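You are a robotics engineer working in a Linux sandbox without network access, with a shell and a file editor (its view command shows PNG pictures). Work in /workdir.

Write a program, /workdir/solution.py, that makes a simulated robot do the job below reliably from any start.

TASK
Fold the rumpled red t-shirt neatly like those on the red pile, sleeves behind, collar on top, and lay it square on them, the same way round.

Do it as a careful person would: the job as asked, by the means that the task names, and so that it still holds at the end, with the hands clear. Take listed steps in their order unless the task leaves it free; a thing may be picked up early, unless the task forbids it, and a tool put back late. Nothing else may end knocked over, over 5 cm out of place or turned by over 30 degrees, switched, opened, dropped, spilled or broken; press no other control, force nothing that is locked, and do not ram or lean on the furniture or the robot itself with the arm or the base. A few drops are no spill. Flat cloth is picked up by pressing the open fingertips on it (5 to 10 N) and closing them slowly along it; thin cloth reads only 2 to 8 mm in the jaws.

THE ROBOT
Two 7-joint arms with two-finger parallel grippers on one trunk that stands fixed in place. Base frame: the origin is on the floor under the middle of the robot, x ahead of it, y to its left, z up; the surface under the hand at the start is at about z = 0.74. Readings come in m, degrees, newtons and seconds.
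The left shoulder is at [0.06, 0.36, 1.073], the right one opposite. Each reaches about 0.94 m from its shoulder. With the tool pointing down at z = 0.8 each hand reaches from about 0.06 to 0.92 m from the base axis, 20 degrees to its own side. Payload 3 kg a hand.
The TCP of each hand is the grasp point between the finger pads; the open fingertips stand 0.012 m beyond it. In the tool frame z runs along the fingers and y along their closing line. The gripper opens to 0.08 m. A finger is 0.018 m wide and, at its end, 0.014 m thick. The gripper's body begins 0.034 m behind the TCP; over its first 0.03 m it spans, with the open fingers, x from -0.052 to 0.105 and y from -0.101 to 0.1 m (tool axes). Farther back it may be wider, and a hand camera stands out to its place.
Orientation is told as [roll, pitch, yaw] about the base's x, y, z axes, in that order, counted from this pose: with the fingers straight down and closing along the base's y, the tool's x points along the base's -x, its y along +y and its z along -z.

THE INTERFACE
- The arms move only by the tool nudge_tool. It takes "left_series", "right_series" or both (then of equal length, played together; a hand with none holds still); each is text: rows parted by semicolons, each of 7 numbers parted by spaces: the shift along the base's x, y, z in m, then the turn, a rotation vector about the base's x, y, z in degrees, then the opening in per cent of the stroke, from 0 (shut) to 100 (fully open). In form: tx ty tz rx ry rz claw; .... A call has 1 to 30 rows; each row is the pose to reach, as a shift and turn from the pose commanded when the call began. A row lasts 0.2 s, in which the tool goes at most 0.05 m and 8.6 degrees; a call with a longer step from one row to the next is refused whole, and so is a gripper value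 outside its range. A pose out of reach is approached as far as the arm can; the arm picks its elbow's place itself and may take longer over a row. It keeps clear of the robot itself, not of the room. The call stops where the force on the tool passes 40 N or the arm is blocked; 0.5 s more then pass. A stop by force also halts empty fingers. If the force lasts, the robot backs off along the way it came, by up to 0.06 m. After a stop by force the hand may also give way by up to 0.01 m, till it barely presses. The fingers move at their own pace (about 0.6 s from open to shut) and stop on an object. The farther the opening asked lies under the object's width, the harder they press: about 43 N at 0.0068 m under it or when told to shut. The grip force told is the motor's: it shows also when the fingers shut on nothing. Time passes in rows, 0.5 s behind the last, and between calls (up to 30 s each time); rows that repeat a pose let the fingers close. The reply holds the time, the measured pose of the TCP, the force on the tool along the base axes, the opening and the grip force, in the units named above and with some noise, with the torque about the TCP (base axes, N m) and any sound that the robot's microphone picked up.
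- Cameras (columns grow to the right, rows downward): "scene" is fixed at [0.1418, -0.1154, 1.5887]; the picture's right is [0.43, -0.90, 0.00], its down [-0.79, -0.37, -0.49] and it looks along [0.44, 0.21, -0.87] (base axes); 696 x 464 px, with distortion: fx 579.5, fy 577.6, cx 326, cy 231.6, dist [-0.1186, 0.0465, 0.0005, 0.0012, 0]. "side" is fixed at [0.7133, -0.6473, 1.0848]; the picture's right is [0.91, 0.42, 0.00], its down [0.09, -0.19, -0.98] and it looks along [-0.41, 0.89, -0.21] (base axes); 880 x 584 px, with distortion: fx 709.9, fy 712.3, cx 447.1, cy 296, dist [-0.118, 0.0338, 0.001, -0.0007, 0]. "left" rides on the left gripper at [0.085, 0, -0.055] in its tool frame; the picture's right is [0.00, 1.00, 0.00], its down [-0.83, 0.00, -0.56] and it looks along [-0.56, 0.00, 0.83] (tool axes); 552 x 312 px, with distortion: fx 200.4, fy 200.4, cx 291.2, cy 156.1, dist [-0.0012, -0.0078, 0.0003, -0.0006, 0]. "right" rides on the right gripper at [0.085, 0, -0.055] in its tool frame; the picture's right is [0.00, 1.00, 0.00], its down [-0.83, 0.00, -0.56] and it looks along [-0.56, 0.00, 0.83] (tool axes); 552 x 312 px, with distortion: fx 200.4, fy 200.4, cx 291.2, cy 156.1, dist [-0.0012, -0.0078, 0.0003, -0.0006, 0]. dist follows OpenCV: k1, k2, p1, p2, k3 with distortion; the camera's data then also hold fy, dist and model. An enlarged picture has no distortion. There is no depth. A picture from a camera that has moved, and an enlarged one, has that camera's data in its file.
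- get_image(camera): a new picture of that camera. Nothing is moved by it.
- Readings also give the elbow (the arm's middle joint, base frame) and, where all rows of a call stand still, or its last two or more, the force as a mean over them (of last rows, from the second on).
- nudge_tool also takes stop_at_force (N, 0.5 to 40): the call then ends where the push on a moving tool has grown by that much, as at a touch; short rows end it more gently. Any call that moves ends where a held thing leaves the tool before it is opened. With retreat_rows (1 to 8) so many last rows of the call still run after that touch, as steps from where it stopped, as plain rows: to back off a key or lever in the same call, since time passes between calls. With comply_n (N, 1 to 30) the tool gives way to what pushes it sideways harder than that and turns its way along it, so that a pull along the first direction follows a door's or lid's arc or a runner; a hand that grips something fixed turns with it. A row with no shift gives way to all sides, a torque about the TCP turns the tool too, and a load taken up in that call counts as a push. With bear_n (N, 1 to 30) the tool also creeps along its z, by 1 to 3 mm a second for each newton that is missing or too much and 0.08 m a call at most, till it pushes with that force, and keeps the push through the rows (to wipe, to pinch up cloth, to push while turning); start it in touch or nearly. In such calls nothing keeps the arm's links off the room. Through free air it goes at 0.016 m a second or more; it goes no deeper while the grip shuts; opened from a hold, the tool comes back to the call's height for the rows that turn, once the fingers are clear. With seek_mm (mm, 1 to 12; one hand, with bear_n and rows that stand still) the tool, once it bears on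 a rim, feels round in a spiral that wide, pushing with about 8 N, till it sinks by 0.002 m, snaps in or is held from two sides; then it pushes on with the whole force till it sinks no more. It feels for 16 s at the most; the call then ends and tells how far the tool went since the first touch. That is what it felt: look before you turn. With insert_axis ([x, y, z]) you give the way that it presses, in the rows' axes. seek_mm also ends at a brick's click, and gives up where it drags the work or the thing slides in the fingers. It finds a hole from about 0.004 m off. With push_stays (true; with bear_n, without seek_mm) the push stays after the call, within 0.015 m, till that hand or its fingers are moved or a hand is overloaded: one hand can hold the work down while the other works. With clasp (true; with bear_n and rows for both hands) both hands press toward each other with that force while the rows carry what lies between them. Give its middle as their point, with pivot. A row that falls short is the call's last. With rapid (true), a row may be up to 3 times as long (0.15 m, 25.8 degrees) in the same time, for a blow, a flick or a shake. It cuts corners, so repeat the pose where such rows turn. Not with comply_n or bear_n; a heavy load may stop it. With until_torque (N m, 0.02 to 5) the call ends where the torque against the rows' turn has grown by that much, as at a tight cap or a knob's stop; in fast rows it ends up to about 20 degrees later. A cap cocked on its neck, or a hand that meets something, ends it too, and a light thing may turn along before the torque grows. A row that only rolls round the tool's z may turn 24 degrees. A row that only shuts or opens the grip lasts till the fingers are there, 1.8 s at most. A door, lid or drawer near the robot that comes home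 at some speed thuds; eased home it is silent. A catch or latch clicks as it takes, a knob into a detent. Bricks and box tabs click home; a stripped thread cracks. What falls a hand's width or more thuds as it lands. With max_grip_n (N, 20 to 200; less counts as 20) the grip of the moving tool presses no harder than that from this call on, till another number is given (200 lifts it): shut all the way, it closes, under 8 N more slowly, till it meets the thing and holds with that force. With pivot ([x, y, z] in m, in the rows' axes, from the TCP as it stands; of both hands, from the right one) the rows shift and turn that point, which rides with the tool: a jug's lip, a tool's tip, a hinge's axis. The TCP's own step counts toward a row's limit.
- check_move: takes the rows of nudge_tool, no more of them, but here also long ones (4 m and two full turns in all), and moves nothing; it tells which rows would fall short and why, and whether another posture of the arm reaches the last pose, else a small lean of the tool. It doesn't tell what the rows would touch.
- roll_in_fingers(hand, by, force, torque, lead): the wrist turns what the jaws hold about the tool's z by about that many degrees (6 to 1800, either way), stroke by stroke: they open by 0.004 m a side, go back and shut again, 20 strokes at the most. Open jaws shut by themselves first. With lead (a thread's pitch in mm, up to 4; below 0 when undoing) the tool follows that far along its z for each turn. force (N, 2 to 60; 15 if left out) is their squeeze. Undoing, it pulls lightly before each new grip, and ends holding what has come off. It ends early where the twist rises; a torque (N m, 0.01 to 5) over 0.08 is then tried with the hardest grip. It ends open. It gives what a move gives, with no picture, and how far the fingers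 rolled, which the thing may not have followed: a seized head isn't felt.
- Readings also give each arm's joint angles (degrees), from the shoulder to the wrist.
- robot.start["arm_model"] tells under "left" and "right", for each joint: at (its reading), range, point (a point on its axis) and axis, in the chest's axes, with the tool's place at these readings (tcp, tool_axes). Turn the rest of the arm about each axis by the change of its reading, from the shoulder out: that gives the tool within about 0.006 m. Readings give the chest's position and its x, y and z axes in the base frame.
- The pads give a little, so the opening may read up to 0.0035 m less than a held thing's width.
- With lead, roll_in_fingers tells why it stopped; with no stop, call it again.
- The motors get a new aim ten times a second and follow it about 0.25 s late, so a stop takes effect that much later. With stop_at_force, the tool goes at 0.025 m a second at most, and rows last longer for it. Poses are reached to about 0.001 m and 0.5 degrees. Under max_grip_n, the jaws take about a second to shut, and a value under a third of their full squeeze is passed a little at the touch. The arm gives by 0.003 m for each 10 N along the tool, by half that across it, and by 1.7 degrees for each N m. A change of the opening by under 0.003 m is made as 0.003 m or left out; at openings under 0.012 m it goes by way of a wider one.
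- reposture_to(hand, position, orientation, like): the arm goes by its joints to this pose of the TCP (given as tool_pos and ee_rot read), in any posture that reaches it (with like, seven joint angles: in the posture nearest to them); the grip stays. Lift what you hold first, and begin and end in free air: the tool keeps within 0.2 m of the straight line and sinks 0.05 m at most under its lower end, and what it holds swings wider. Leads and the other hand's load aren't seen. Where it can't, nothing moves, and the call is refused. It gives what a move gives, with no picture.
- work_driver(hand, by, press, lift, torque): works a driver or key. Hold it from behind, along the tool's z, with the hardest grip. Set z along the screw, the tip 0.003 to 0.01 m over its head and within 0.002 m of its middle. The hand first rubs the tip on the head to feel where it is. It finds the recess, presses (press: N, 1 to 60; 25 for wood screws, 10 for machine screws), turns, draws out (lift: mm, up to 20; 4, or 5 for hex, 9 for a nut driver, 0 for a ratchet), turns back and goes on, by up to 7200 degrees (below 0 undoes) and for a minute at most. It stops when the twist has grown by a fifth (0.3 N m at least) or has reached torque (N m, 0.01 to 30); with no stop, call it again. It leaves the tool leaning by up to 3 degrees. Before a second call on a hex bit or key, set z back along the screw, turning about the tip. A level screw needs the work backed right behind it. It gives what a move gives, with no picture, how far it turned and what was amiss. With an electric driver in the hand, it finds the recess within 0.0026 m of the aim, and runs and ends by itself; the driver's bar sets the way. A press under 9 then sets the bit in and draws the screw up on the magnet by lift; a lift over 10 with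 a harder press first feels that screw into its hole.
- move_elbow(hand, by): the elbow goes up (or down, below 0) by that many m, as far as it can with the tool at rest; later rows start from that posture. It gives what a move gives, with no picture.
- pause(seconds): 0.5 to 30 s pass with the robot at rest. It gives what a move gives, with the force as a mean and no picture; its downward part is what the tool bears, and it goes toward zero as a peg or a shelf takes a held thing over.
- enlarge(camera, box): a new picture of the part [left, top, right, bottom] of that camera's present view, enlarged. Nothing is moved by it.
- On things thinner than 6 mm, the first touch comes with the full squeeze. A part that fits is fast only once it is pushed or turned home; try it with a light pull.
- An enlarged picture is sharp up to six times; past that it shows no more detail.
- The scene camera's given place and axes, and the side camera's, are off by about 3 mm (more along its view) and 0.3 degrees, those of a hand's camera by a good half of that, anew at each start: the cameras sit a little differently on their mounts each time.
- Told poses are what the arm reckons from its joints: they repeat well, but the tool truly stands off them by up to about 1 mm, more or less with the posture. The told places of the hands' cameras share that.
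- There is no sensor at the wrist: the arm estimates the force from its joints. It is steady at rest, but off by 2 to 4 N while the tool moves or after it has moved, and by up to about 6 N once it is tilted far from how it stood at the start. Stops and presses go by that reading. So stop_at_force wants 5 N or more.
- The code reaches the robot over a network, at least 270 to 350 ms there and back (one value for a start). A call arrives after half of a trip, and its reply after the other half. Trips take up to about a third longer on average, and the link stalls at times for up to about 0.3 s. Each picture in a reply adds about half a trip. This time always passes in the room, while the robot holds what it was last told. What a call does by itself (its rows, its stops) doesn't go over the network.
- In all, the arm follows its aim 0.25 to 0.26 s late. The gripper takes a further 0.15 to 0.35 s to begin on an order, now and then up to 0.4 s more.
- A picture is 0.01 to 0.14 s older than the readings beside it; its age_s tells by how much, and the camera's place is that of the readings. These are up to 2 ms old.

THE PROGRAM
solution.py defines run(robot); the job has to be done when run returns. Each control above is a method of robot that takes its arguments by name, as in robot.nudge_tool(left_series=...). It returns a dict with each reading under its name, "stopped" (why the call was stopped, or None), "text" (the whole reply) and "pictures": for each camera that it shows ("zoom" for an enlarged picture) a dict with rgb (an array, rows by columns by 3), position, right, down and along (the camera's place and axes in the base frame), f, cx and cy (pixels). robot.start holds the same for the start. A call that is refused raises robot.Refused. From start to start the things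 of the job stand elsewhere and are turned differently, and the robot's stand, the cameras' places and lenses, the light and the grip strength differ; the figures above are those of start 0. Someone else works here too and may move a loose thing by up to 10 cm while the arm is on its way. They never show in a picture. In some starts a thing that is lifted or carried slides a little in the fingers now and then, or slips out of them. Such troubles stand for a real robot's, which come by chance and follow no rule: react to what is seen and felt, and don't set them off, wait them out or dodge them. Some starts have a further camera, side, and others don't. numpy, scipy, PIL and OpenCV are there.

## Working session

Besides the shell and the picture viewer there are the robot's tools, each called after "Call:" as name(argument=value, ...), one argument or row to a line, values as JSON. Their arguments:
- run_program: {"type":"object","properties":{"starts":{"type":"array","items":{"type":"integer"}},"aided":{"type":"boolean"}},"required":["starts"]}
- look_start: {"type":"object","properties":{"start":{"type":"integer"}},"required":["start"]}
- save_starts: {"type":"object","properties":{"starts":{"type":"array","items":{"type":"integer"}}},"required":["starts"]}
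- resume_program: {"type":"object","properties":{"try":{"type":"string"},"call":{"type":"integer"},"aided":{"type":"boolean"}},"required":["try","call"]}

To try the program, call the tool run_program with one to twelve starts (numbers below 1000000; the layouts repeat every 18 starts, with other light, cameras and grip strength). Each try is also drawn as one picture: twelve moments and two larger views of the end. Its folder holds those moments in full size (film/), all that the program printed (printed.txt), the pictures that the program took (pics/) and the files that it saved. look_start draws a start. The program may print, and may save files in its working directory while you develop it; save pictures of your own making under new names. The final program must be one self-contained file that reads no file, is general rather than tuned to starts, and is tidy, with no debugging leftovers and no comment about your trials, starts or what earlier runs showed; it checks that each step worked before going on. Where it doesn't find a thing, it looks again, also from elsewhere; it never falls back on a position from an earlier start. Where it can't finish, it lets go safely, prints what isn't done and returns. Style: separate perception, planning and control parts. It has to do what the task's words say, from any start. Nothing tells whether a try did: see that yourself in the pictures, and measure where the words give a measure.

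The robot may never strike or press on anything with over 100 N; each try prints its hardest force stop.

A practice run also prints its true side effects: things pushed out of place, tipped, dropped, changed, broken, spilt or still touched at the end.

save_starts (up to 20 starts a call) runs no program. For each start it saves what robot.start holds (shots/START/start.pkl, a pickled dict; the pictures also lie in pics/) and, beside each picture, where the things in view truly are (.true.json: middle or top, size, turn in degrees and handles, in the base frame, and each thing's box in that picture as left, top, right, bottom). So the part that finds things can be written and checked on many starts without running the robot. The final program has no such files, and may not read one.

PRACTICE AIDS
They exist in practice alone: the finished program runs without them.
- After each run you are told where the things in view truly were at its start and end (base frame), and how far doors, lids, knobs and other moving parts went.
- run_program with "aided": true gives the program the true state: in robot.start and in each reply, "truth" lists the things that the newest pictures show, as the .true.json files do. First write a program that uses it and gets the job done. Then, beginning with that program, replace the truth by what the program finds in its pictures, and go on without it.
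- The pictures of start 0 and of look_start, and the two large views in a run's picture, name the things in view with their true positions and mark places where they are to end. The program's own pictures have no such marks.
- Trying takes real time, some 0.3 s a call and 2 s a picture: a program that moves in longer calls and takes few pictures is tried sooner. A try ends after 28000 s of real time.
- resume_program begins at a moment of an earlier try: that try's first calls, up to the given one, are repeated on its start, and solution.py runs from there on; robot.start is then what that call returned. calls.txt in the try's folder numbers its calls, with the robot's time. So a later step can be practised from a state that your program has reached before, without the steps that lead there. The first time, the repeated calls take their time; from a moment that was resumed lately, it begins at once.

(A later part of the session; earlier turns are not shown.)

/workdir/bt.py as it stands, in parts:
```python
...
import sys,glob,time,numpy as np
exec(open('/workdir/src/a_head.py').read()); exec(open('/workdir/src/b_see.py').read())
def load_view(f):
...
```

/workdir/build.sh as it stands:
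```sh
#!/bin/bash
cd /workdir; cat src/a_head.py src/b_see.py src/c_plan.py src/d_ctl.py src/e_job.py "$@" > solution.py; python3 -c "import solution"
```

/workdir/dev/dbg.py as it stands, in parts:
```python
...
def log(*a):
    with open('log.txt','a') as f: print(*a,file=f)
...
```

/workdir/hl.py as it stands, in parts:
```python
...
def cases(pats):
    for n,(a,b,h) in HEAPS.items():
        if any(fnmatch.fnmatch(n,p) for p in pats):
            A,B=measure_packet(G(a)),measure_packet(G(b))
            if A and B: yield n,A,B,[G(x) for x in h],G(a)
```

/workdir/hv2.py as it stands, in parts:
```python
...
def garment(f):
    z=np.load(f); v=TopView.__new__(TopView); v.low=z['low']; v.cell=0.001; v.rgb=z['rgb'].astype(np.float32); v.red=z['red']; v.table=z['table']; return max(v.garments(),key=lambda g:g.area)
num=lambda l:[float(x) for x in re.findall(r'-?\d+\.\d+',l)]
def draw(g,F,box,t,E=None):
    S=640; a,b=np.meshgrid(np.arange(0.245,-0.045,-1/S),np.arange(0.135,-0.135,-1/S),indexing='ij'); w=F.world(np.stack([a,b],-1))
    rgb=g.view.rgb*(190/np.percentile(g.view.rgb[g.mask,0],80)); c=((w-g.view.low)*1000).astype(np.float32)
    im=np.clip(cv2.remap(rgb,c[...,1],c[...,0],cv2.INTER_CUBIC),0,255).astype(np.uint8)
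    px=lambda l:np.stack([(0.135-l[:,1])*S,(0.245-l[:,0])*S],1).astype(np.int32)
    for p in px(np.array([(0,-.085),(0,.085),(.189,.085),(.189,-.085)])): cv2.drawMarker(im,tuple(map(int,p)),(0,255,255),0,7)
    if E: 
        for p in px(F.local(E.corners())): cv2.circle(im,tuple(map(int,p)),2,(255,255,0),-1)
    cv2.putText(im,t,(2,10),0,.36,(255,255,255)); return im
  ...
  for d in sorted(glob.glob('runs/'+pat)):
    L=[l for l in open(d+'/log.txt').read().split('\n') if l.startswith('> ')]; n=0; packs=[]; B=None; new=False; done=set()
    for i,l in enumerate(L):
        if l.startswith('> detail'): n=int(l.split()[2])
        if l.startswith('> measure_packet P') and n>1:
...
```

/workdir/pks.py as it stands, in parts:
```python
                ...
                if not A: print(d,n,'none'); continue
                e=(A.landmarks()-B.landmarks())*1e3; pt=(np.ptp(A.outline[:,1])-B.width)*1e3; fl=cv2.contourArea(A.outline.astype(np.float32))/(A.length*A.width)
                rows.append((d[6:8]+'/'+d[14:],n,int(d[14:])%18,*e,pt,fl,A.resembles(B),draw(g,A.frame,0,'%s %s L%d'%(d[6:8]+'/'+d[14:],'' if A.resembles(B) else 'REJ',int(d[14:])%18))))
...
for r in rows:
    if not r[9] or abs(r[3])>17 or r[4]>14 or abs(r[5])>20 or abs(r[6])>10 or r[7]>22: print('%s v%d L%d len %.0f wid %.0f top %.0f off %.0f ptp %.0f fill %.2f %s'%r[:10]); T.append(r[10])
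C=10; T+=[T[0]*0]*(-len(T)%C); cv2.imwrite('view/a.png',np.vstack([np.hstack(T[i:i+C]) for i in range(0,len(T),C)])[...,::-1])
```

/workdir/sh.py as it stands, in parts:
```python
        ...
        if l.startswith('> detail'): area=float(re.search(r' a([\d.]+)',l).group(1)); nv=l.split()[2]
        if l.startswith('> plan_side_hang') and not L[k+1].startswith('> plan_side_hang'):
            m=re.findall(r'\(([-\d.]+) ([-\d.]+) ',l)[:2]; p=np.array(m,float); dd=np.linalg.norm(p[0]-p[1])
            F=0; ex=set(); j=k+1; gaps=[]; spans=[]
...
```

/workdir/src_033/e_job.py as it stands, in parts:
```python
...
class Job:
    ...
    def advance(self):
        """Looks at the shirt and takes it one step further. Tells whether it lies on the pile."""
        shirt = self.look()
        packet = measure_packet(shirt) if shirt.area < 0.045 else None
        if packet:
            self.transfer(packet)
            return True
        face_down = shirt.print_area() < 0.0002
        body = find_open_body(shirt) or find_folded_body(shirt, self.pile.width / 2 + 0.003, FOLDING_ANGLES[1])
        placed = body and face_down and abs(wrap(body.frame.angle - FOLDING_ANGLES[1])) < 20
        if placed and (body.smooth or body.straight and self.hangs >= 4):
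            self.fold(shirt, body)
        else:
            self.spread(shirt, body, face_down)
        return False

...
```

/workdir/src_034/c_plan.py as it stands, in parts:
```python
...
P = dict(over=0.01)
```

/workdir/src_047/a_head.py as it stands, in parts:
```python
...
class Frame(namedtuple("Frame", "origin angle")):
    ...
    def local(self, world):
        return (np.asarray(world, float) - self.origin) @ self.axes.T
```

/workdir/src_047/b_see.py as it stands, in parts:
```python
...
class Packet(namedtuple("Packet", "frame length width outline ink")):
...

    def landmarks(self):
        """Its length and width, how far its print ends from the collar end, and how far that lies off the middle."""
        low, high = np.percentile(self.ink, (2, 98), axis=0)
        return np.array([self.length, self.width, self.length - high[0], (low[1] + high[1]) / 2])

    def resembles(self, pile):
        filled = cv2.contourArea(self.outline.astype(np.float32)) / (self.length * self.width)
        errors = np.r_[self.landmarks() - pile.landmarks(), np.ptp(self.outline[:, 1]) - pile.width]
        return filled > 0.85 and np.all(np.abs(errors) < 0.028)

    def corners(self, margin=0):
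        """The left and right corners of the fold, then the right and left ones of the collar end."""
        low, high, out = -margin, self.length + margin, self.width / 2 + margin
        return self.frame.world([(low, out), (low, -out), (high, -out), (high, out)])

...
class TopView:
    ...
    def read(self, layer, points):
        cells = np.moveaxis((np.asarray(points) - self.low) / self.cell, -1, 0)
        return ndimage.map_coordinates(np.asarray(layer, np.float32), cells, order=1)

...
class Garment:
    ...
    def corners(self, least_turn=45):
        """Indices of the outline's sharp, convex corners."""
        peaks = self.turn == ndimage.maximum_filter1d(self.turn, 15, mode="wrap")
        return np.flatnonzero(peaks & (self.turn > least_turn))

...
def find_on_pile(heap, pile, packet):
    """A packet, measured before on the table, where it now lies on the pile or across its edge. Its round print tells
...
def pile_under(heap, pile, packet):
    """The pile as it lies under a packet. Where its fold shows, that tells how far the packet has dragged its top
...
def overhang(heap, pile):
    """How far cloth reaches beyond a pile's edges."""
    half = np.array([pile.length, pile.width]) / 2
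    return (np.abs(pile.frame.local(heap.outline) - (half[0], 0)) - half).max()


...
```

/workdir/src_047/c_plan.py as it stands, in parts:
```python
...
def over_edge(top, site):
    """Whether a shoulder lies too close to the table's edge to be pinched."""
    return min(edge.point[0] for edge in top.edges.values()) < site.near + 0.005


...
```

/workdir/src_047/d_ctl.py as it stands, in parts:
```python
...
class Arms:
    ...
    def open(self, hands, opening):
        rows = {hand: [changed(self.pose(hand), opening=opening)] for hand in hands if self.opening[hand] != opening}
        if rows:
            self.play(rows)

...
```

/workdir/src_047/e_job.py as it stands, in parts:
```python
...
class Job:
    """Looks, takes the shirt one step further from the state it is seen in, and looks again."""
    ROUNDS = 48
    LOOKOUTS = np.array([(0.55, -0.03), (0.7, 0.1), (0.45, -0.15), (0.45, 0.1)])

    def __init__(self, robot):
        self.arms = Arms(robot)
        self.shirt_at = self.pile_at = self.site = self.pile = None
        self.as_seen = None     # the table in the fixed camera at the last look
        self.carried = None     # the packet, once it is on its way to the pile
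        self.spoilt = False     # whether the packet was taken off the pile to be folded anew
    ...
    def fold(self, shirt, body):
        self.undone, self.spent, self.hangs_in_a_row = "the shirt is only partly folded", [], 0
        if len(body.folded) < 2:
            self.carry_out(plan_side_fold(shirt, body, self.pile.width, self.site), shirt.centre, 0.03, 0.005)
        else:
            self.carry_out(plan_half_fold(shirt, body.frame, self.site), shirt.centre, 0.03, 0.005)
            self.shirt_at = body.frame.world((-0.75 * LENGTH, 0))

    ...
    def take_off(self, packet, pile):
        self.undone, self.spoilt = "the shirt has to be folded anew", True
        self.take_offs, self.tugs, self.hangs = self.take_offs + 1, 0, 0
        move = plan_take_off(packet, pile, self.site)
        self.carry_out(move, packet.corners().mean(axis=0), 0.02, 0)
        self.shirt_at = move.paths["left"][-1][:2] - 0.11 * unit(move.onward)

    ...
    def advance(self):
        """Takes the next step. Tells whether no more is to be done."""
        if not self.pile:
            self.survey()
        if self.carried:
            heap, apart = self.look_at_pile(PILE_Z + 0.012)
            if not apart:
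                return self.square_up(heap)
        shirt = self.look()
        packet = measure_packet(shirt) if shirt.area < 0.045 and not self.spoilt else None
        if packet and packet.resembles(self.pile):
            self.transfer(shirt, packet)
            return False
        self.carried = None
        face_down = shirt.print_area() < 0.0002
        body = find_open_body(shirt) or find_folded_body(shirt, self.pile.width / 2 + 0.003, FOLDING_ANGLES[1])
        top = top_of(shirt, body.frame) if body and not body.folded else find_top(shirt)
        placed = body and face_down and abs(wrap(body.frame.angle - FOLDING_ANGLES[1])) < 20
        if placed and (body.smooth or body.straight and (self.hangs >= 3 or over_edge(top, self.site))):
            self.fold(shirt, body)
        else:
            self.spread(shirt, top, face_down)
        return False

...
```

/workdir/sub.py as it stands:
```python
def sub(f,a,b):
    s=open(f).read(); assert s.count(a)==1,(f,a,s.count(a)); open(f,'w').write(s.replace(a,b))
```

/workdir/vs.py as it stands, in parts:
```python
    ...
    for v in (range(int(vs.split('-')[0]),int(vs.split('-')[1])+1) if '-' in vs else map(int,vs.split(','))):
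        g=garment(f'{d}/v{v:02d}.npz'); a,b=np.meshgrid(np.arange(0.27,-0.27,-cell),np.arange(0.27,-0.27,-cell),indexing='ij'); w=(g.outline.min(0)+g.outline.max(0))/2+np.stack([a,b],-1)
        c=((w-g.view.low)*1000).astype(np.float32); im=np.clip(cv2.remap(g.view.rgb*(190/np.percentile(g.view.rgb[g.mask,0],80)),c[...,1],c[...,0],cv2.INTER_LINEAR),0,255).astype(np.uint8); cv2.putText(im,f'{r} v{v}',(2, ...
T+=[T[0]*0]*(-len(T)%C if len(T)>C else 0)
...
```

View /workdir/view/a.png

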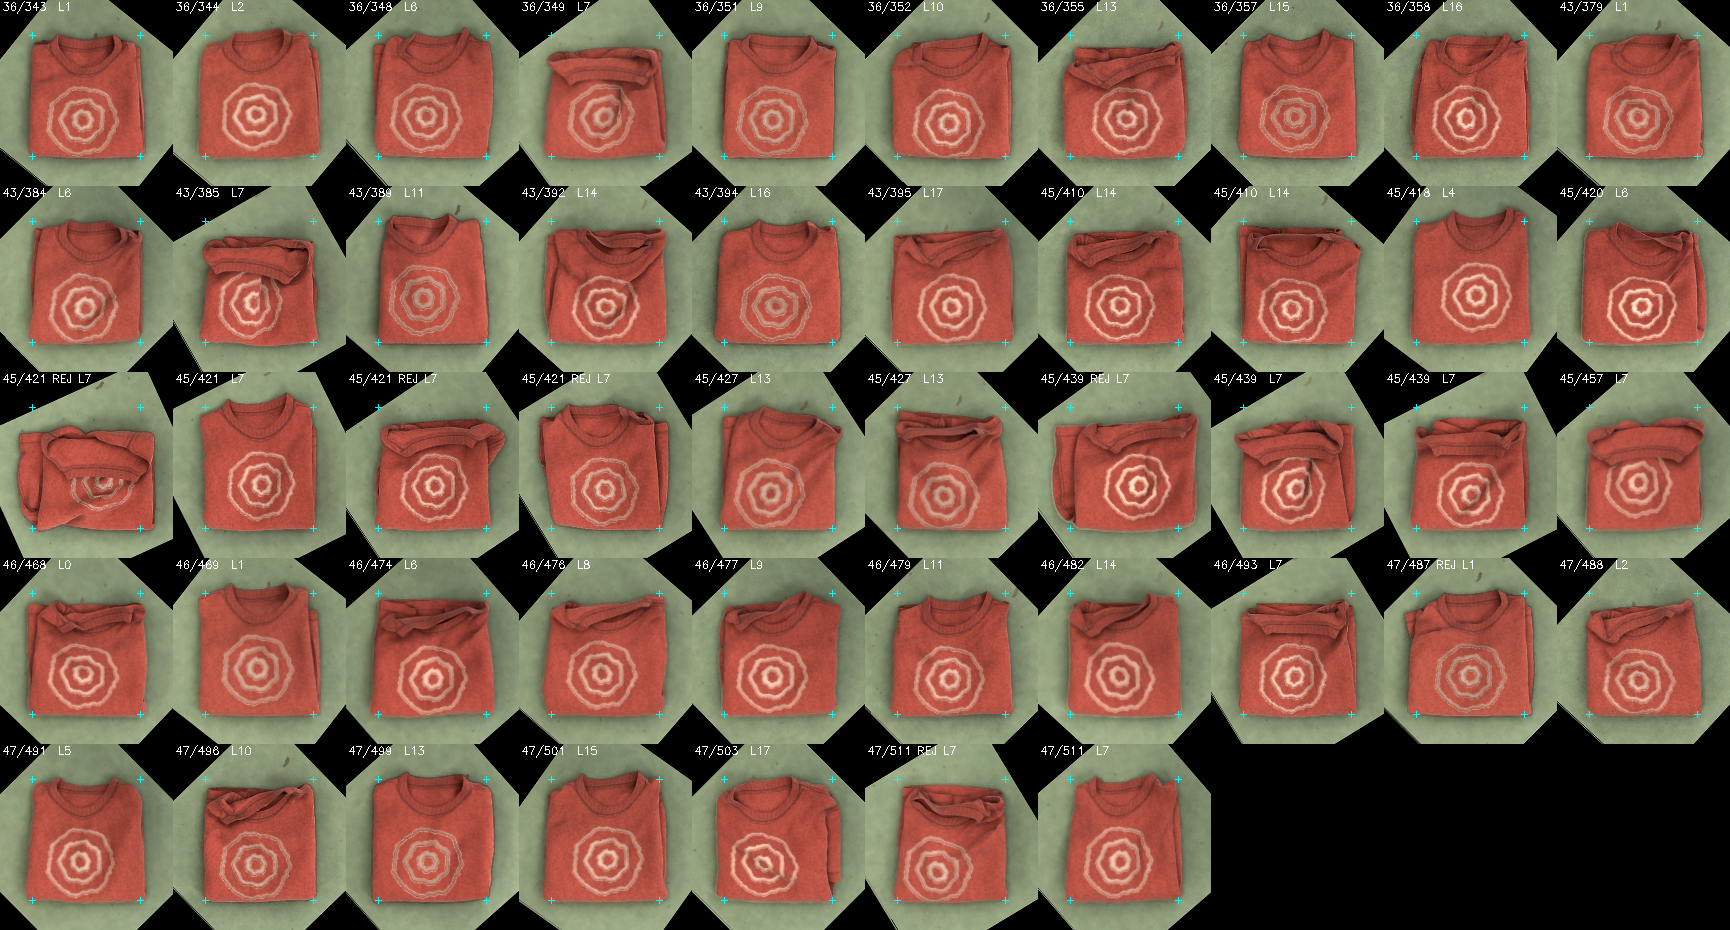

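```bash
cd /workdir; cat > sv.py <<'E'
# sv.py run a-b: looks with the side-hang pinches drawn
import numpy as np,cv2
exec(open('hv2.py').read().split("def draw")[0])
T=[]; cell=0.0022
for arg in sys.argv[1:]:
  r,vs=arg.split(':'); d=glob.glob('runs/'+r.replace('/','_start'))[0]; lo,hi=map(int,vs.split('-')); P={}
  for l in open(d+'/log.txt'):
    if l.startswith('> detail'): n=int(l.split()[2])
    if l.startswith(('> plan_side_hang','> plan_shoulder')): P[n]=np.array(re.findall(r'\(([-\d.]+) ([-\d.]+) ',l)[:2],float)
  for v in range(lo,hi+1):
    g=garment(f'{d}/v{v:02d}.npz'); a,b=np.meshgrid(np.arange(0.26,-0.26,-cell),np.arange(0.26,-0.26,-cell),indexing='ij'); m=(g.outline.min(0)+g.outline.max(0))/2; w=m+np.stack([a,b],-1)
    c=((w-g.view.low)*1000).astype(np.float32); im=np.clip(cv2.remap(g.view.rgb*(190/np.percentile(g.view.rgb[g.mask,0],80)),c[...,1],c[...,0],cv2.INTER_LINEAR),0,255).astype(np.uint8); cv2.putText(im,f'{r} v{v}',(2,12),0,.42,(255,255,255))
    for p,col in zip(P.get(v,[]),((0,255,255),(255,255,0))): cv2.circle(im,tuple(int(x) for x in ((0.26-(p-m))/cell)[::-1]),3,col,-1)
    T.append(im)
C=7; T+=[T[0]*0]*(-len(T)%C if len(T)>C else 0)
cv2.imwrite('view/a.png',np.vstack([np.hstack(T[i:i+C]) for i in range(0,len(T),C)])[...,::-1])
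E
python3 sv.py 047/511:9-29
```

```text
(no output)
```

View /workdir/view/a.png

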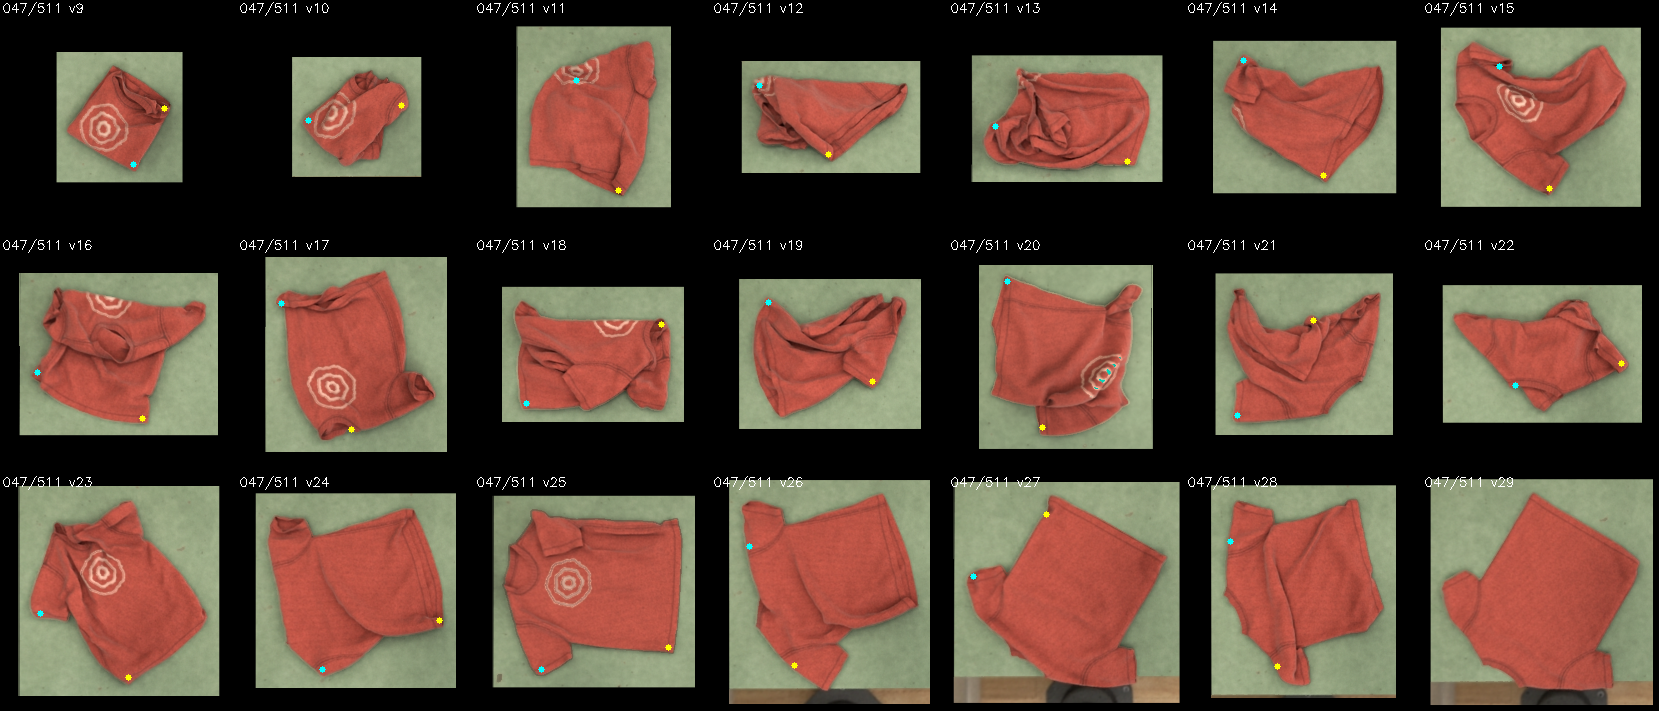

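```bash
cd /workdir; python3 - <<'E'
exec(open('sub.py').read())
s=open('src/b_see.py').read(); a=s.index('    def landmarks'); b=s.index('    def corners(self, margin')
s=s[:a]+'''    def resembles(self, pile):
        """Whether it is square and of a pile's size, with its print in the middle and as far from the collar end."""
        (low, high), pile_high = np.percentile(self.ink, (2, 98), axis=0), np.percentile(pile.ink[:, 0], 98)
        filled = cv2.contourArea(self.outline.astype(np.float32)) / (self.length * self.width)
        longer = self.length - pile.length
        errors = longer, longer - high[0] + pile_high, np.ptp(self.outline[:, 1]) - pile.width
        return filled > 0.85 and np.abs(errors).max() < 0.028 and abs(low[1] + high[1]) / 2 < 0.018

'''+s[b:]
open('src/b_see.py','w').write(s)
sub('src/e_job.py','''(body.smooth or body.straight and (self.hangs >= 3 or over_edge(top, self.site))):''','''(body.smooth or body.straight and self.hangs >= 4):''')
sub('src/e_job.py','''        self.undone, self.spent, self.hangs_in_a_row = "the shirt is only partly folded", [], 0
''','''        self.undone, self.spent, self.hangs, self.hangs_in_a_row = "the shirt is only partly folded", [], 0, 0
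''')
sub('src/e_job.py','''        self.take_offs, self.tugs, self.hangs = self.take_offs + 1, 0, 0
''','''        self.take_offs, self.tugs = self.take_offs + 1, 0
''')
sub('src/e_job.py','ROUNDS = 48','ROUNDS = 72')
E
sed -i 's/e=(A.landmarks()-B.landmarks())\*1e3;/lo,hi=np.percentile(A.ink,(2,98),axis=0); e=np.array([A.length-B.length,A.width-B.width,A.length-hi[0]-B.length+np.percentile(B.ink[:,0],98),(lo[1]+hi[1])\/2])*1e3;/; s/abs(r\[3\])>17 or r\[4\]>14 or abs(r\[5\])>20 or abs(r\[6\])>10 or r\[7\]>22/abs(r[6])>12/' pks.py; python3 pks.py
cat > so.py <<'E'
exec(open('/workdir/hl.py').read())
R=[]
for n,A,B,H,pk in cases(['036*','04*']):
    for g in H: E=find_on_pile(g,B,A); B=pile_under(g,B,E)
    def out(P): 
        h=np.array([P.length,P.width])/2; return (np.abs(P.frame.local(g.outline)-(h[0],0))-h).max(axis=1)
    l=B.frame.local(g.outline); side=l[:,0]<B.length-0.01
    R.append((np.minimum(out(B),out(E))[side].max()*1e3,np.minimum(out(B),out(E)).max()*1e3,overhang(g,B)*1e3,n))
for r in sorted(R)[::-1][:10]: print('%.0f %.0f %.0f %s'%r)
print(len(R))
E
python3 heaps.py '047_*'; python3 so.py
```

```text
runs/043_start389 9 none
77
[[-17.94  -0.62 -20.92  -5.45   4.75   0.92]
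 [ -8.56   4.34 -11.2    0.39  11.37   0.93]
 [  0.54   9.44  -3.84   4.28  15.95   0.95]
 [  4.39  12.82  -1.31   7.88  18.74   0.96]
 [ 11.66  21.5    3.99  14.26  29.6    0.98]]
43/379 v7 L1 len 2 wid 9 top -2 off 14 ptp 12 fill 0.95 True
43/385 v7 L7 len -23 wid 4 top -20 off 15 ptp 13 fill 0.98 True
43/389 v10 L11 len 11 wid -7 top -3 off 14 ptp 1 fill 0.96 True
45/421 v7 L7 len -28 wid 41 top -5 off -22 ptp 45 fill 0.93 False
45/421 v27 L7 len -18 wid 6 top -31 off -2 ptp 32 fill 0.99 False
45/421 v36 L7 len 6 wid 24 top -2 off 4 ptp 32 fill 0.92 False
45/427 v9 L13 len 2 wid 4 top -3 off 16 ptp 18 fill 0.95 True
45/427 v20 L13 len -5 wid -4 top -4 off 13 ptp 3 fill 0.95 True
45/439 v7 L7 len -10 wid 49 top -23 off -19 ptp 56 fill 0.91 False
47/487 v7 L1 len 4 wid 21 top 9 off 1 ptp 29 fill 0.94 False
47/491 v7 L5 len 2 wid 7 top -4 off 13 ptp 16 fill 0.95 True
47/503 v7 L17 len 6 wid 22 top 4 off 23 ptp 24 fill 0.92 False
47/511 v7 L7 len -9 wid -3 top -7 off 22 ptp 6 fill 0.98 False
106
30 52 52 044_start406
24 24 38 044_start403
18 18 18 044_start398
11 11 16 044_start400
10 10 10 047_start511
10 10 11 043_start385
9 9 12 047_start487
9 9 18 036_start351
9 9 9 043_start386
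9 9 11 043_start384
60
```

```bash
cd /workdir && awk 'length>120' src/*.py; wc -l src/*.py; cat build.sh; ./build.sh dev/dbg.py && timeout 500 python3 dry.py 046_start481 2>&1 | tail -20
```

```text
   70 src/a_head.py
  417 src/b_see.py
  379 src/c_plan.py
  159 src/d_ctl.py
  244 src/e_job.py
 1269 total
#!/bin/bash
cd /workdir; cat src/a_head.py src/b_see.py src/c_plan.py src/d_ctl.py src/e_job.py "$@" > solution.py; python3 -c "import solution"
> plan_side_hang M[{l:(0.642 0.091 0.758 -167.806 0.000 -0.000 42.000), r:(0.504 -0.090 0.758 30.982 0.000 0.0
> plan_shoulder_hang M[{l:(0.714 0.124 0.758 -173.089 0.000 -0.000 42.000), r:(0.458 -0.024 0.758 66.081 6.082
> plan_shoulder_hang M[{l:(0.553 0.209 0.758 -157.828 0.000 -0.000 42.000), r:(0.334 0.003 0.758 63.341 0.000 
> plan_side_fold M[{l:(0.322 -0.099 0.758 -42.474 11.064 -10.129 42.000), r:(0.560 -0.221 0.758 137.526 0.000 
> plan_side_fold M[{l:(0.611 0.208 0.758 -43.305 10.916 -10.288 42.000), r:(0.744 -0.025 0.758 136.695 -0.000 
> plan_half_fold M[{l:(0.455 0.162 0.762 -152.722 -11.144 -11.118 42.000), r:(0.352 0.059 0.762 47.278 10.292 
> plan_transfer M[{l:(0.600 0.030 0.767 45.330 7.640 -7.553 42.000)} {l:l[(0.600 0.030 0.767 45.330 7.640 -7.5
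> plan_tug M[{l:(0.551 0.314 0.807 -51.424 8.399 6.699 42.000)} {l:l[(0.551 0.314 0.822 -51.424 8.399 6.699 0.
The shirt lies folded on the pile.
   all     gap 0.156 HH ey 0.38 ty 0.52 err 0.000 lim 12 l7 low 0.019
```

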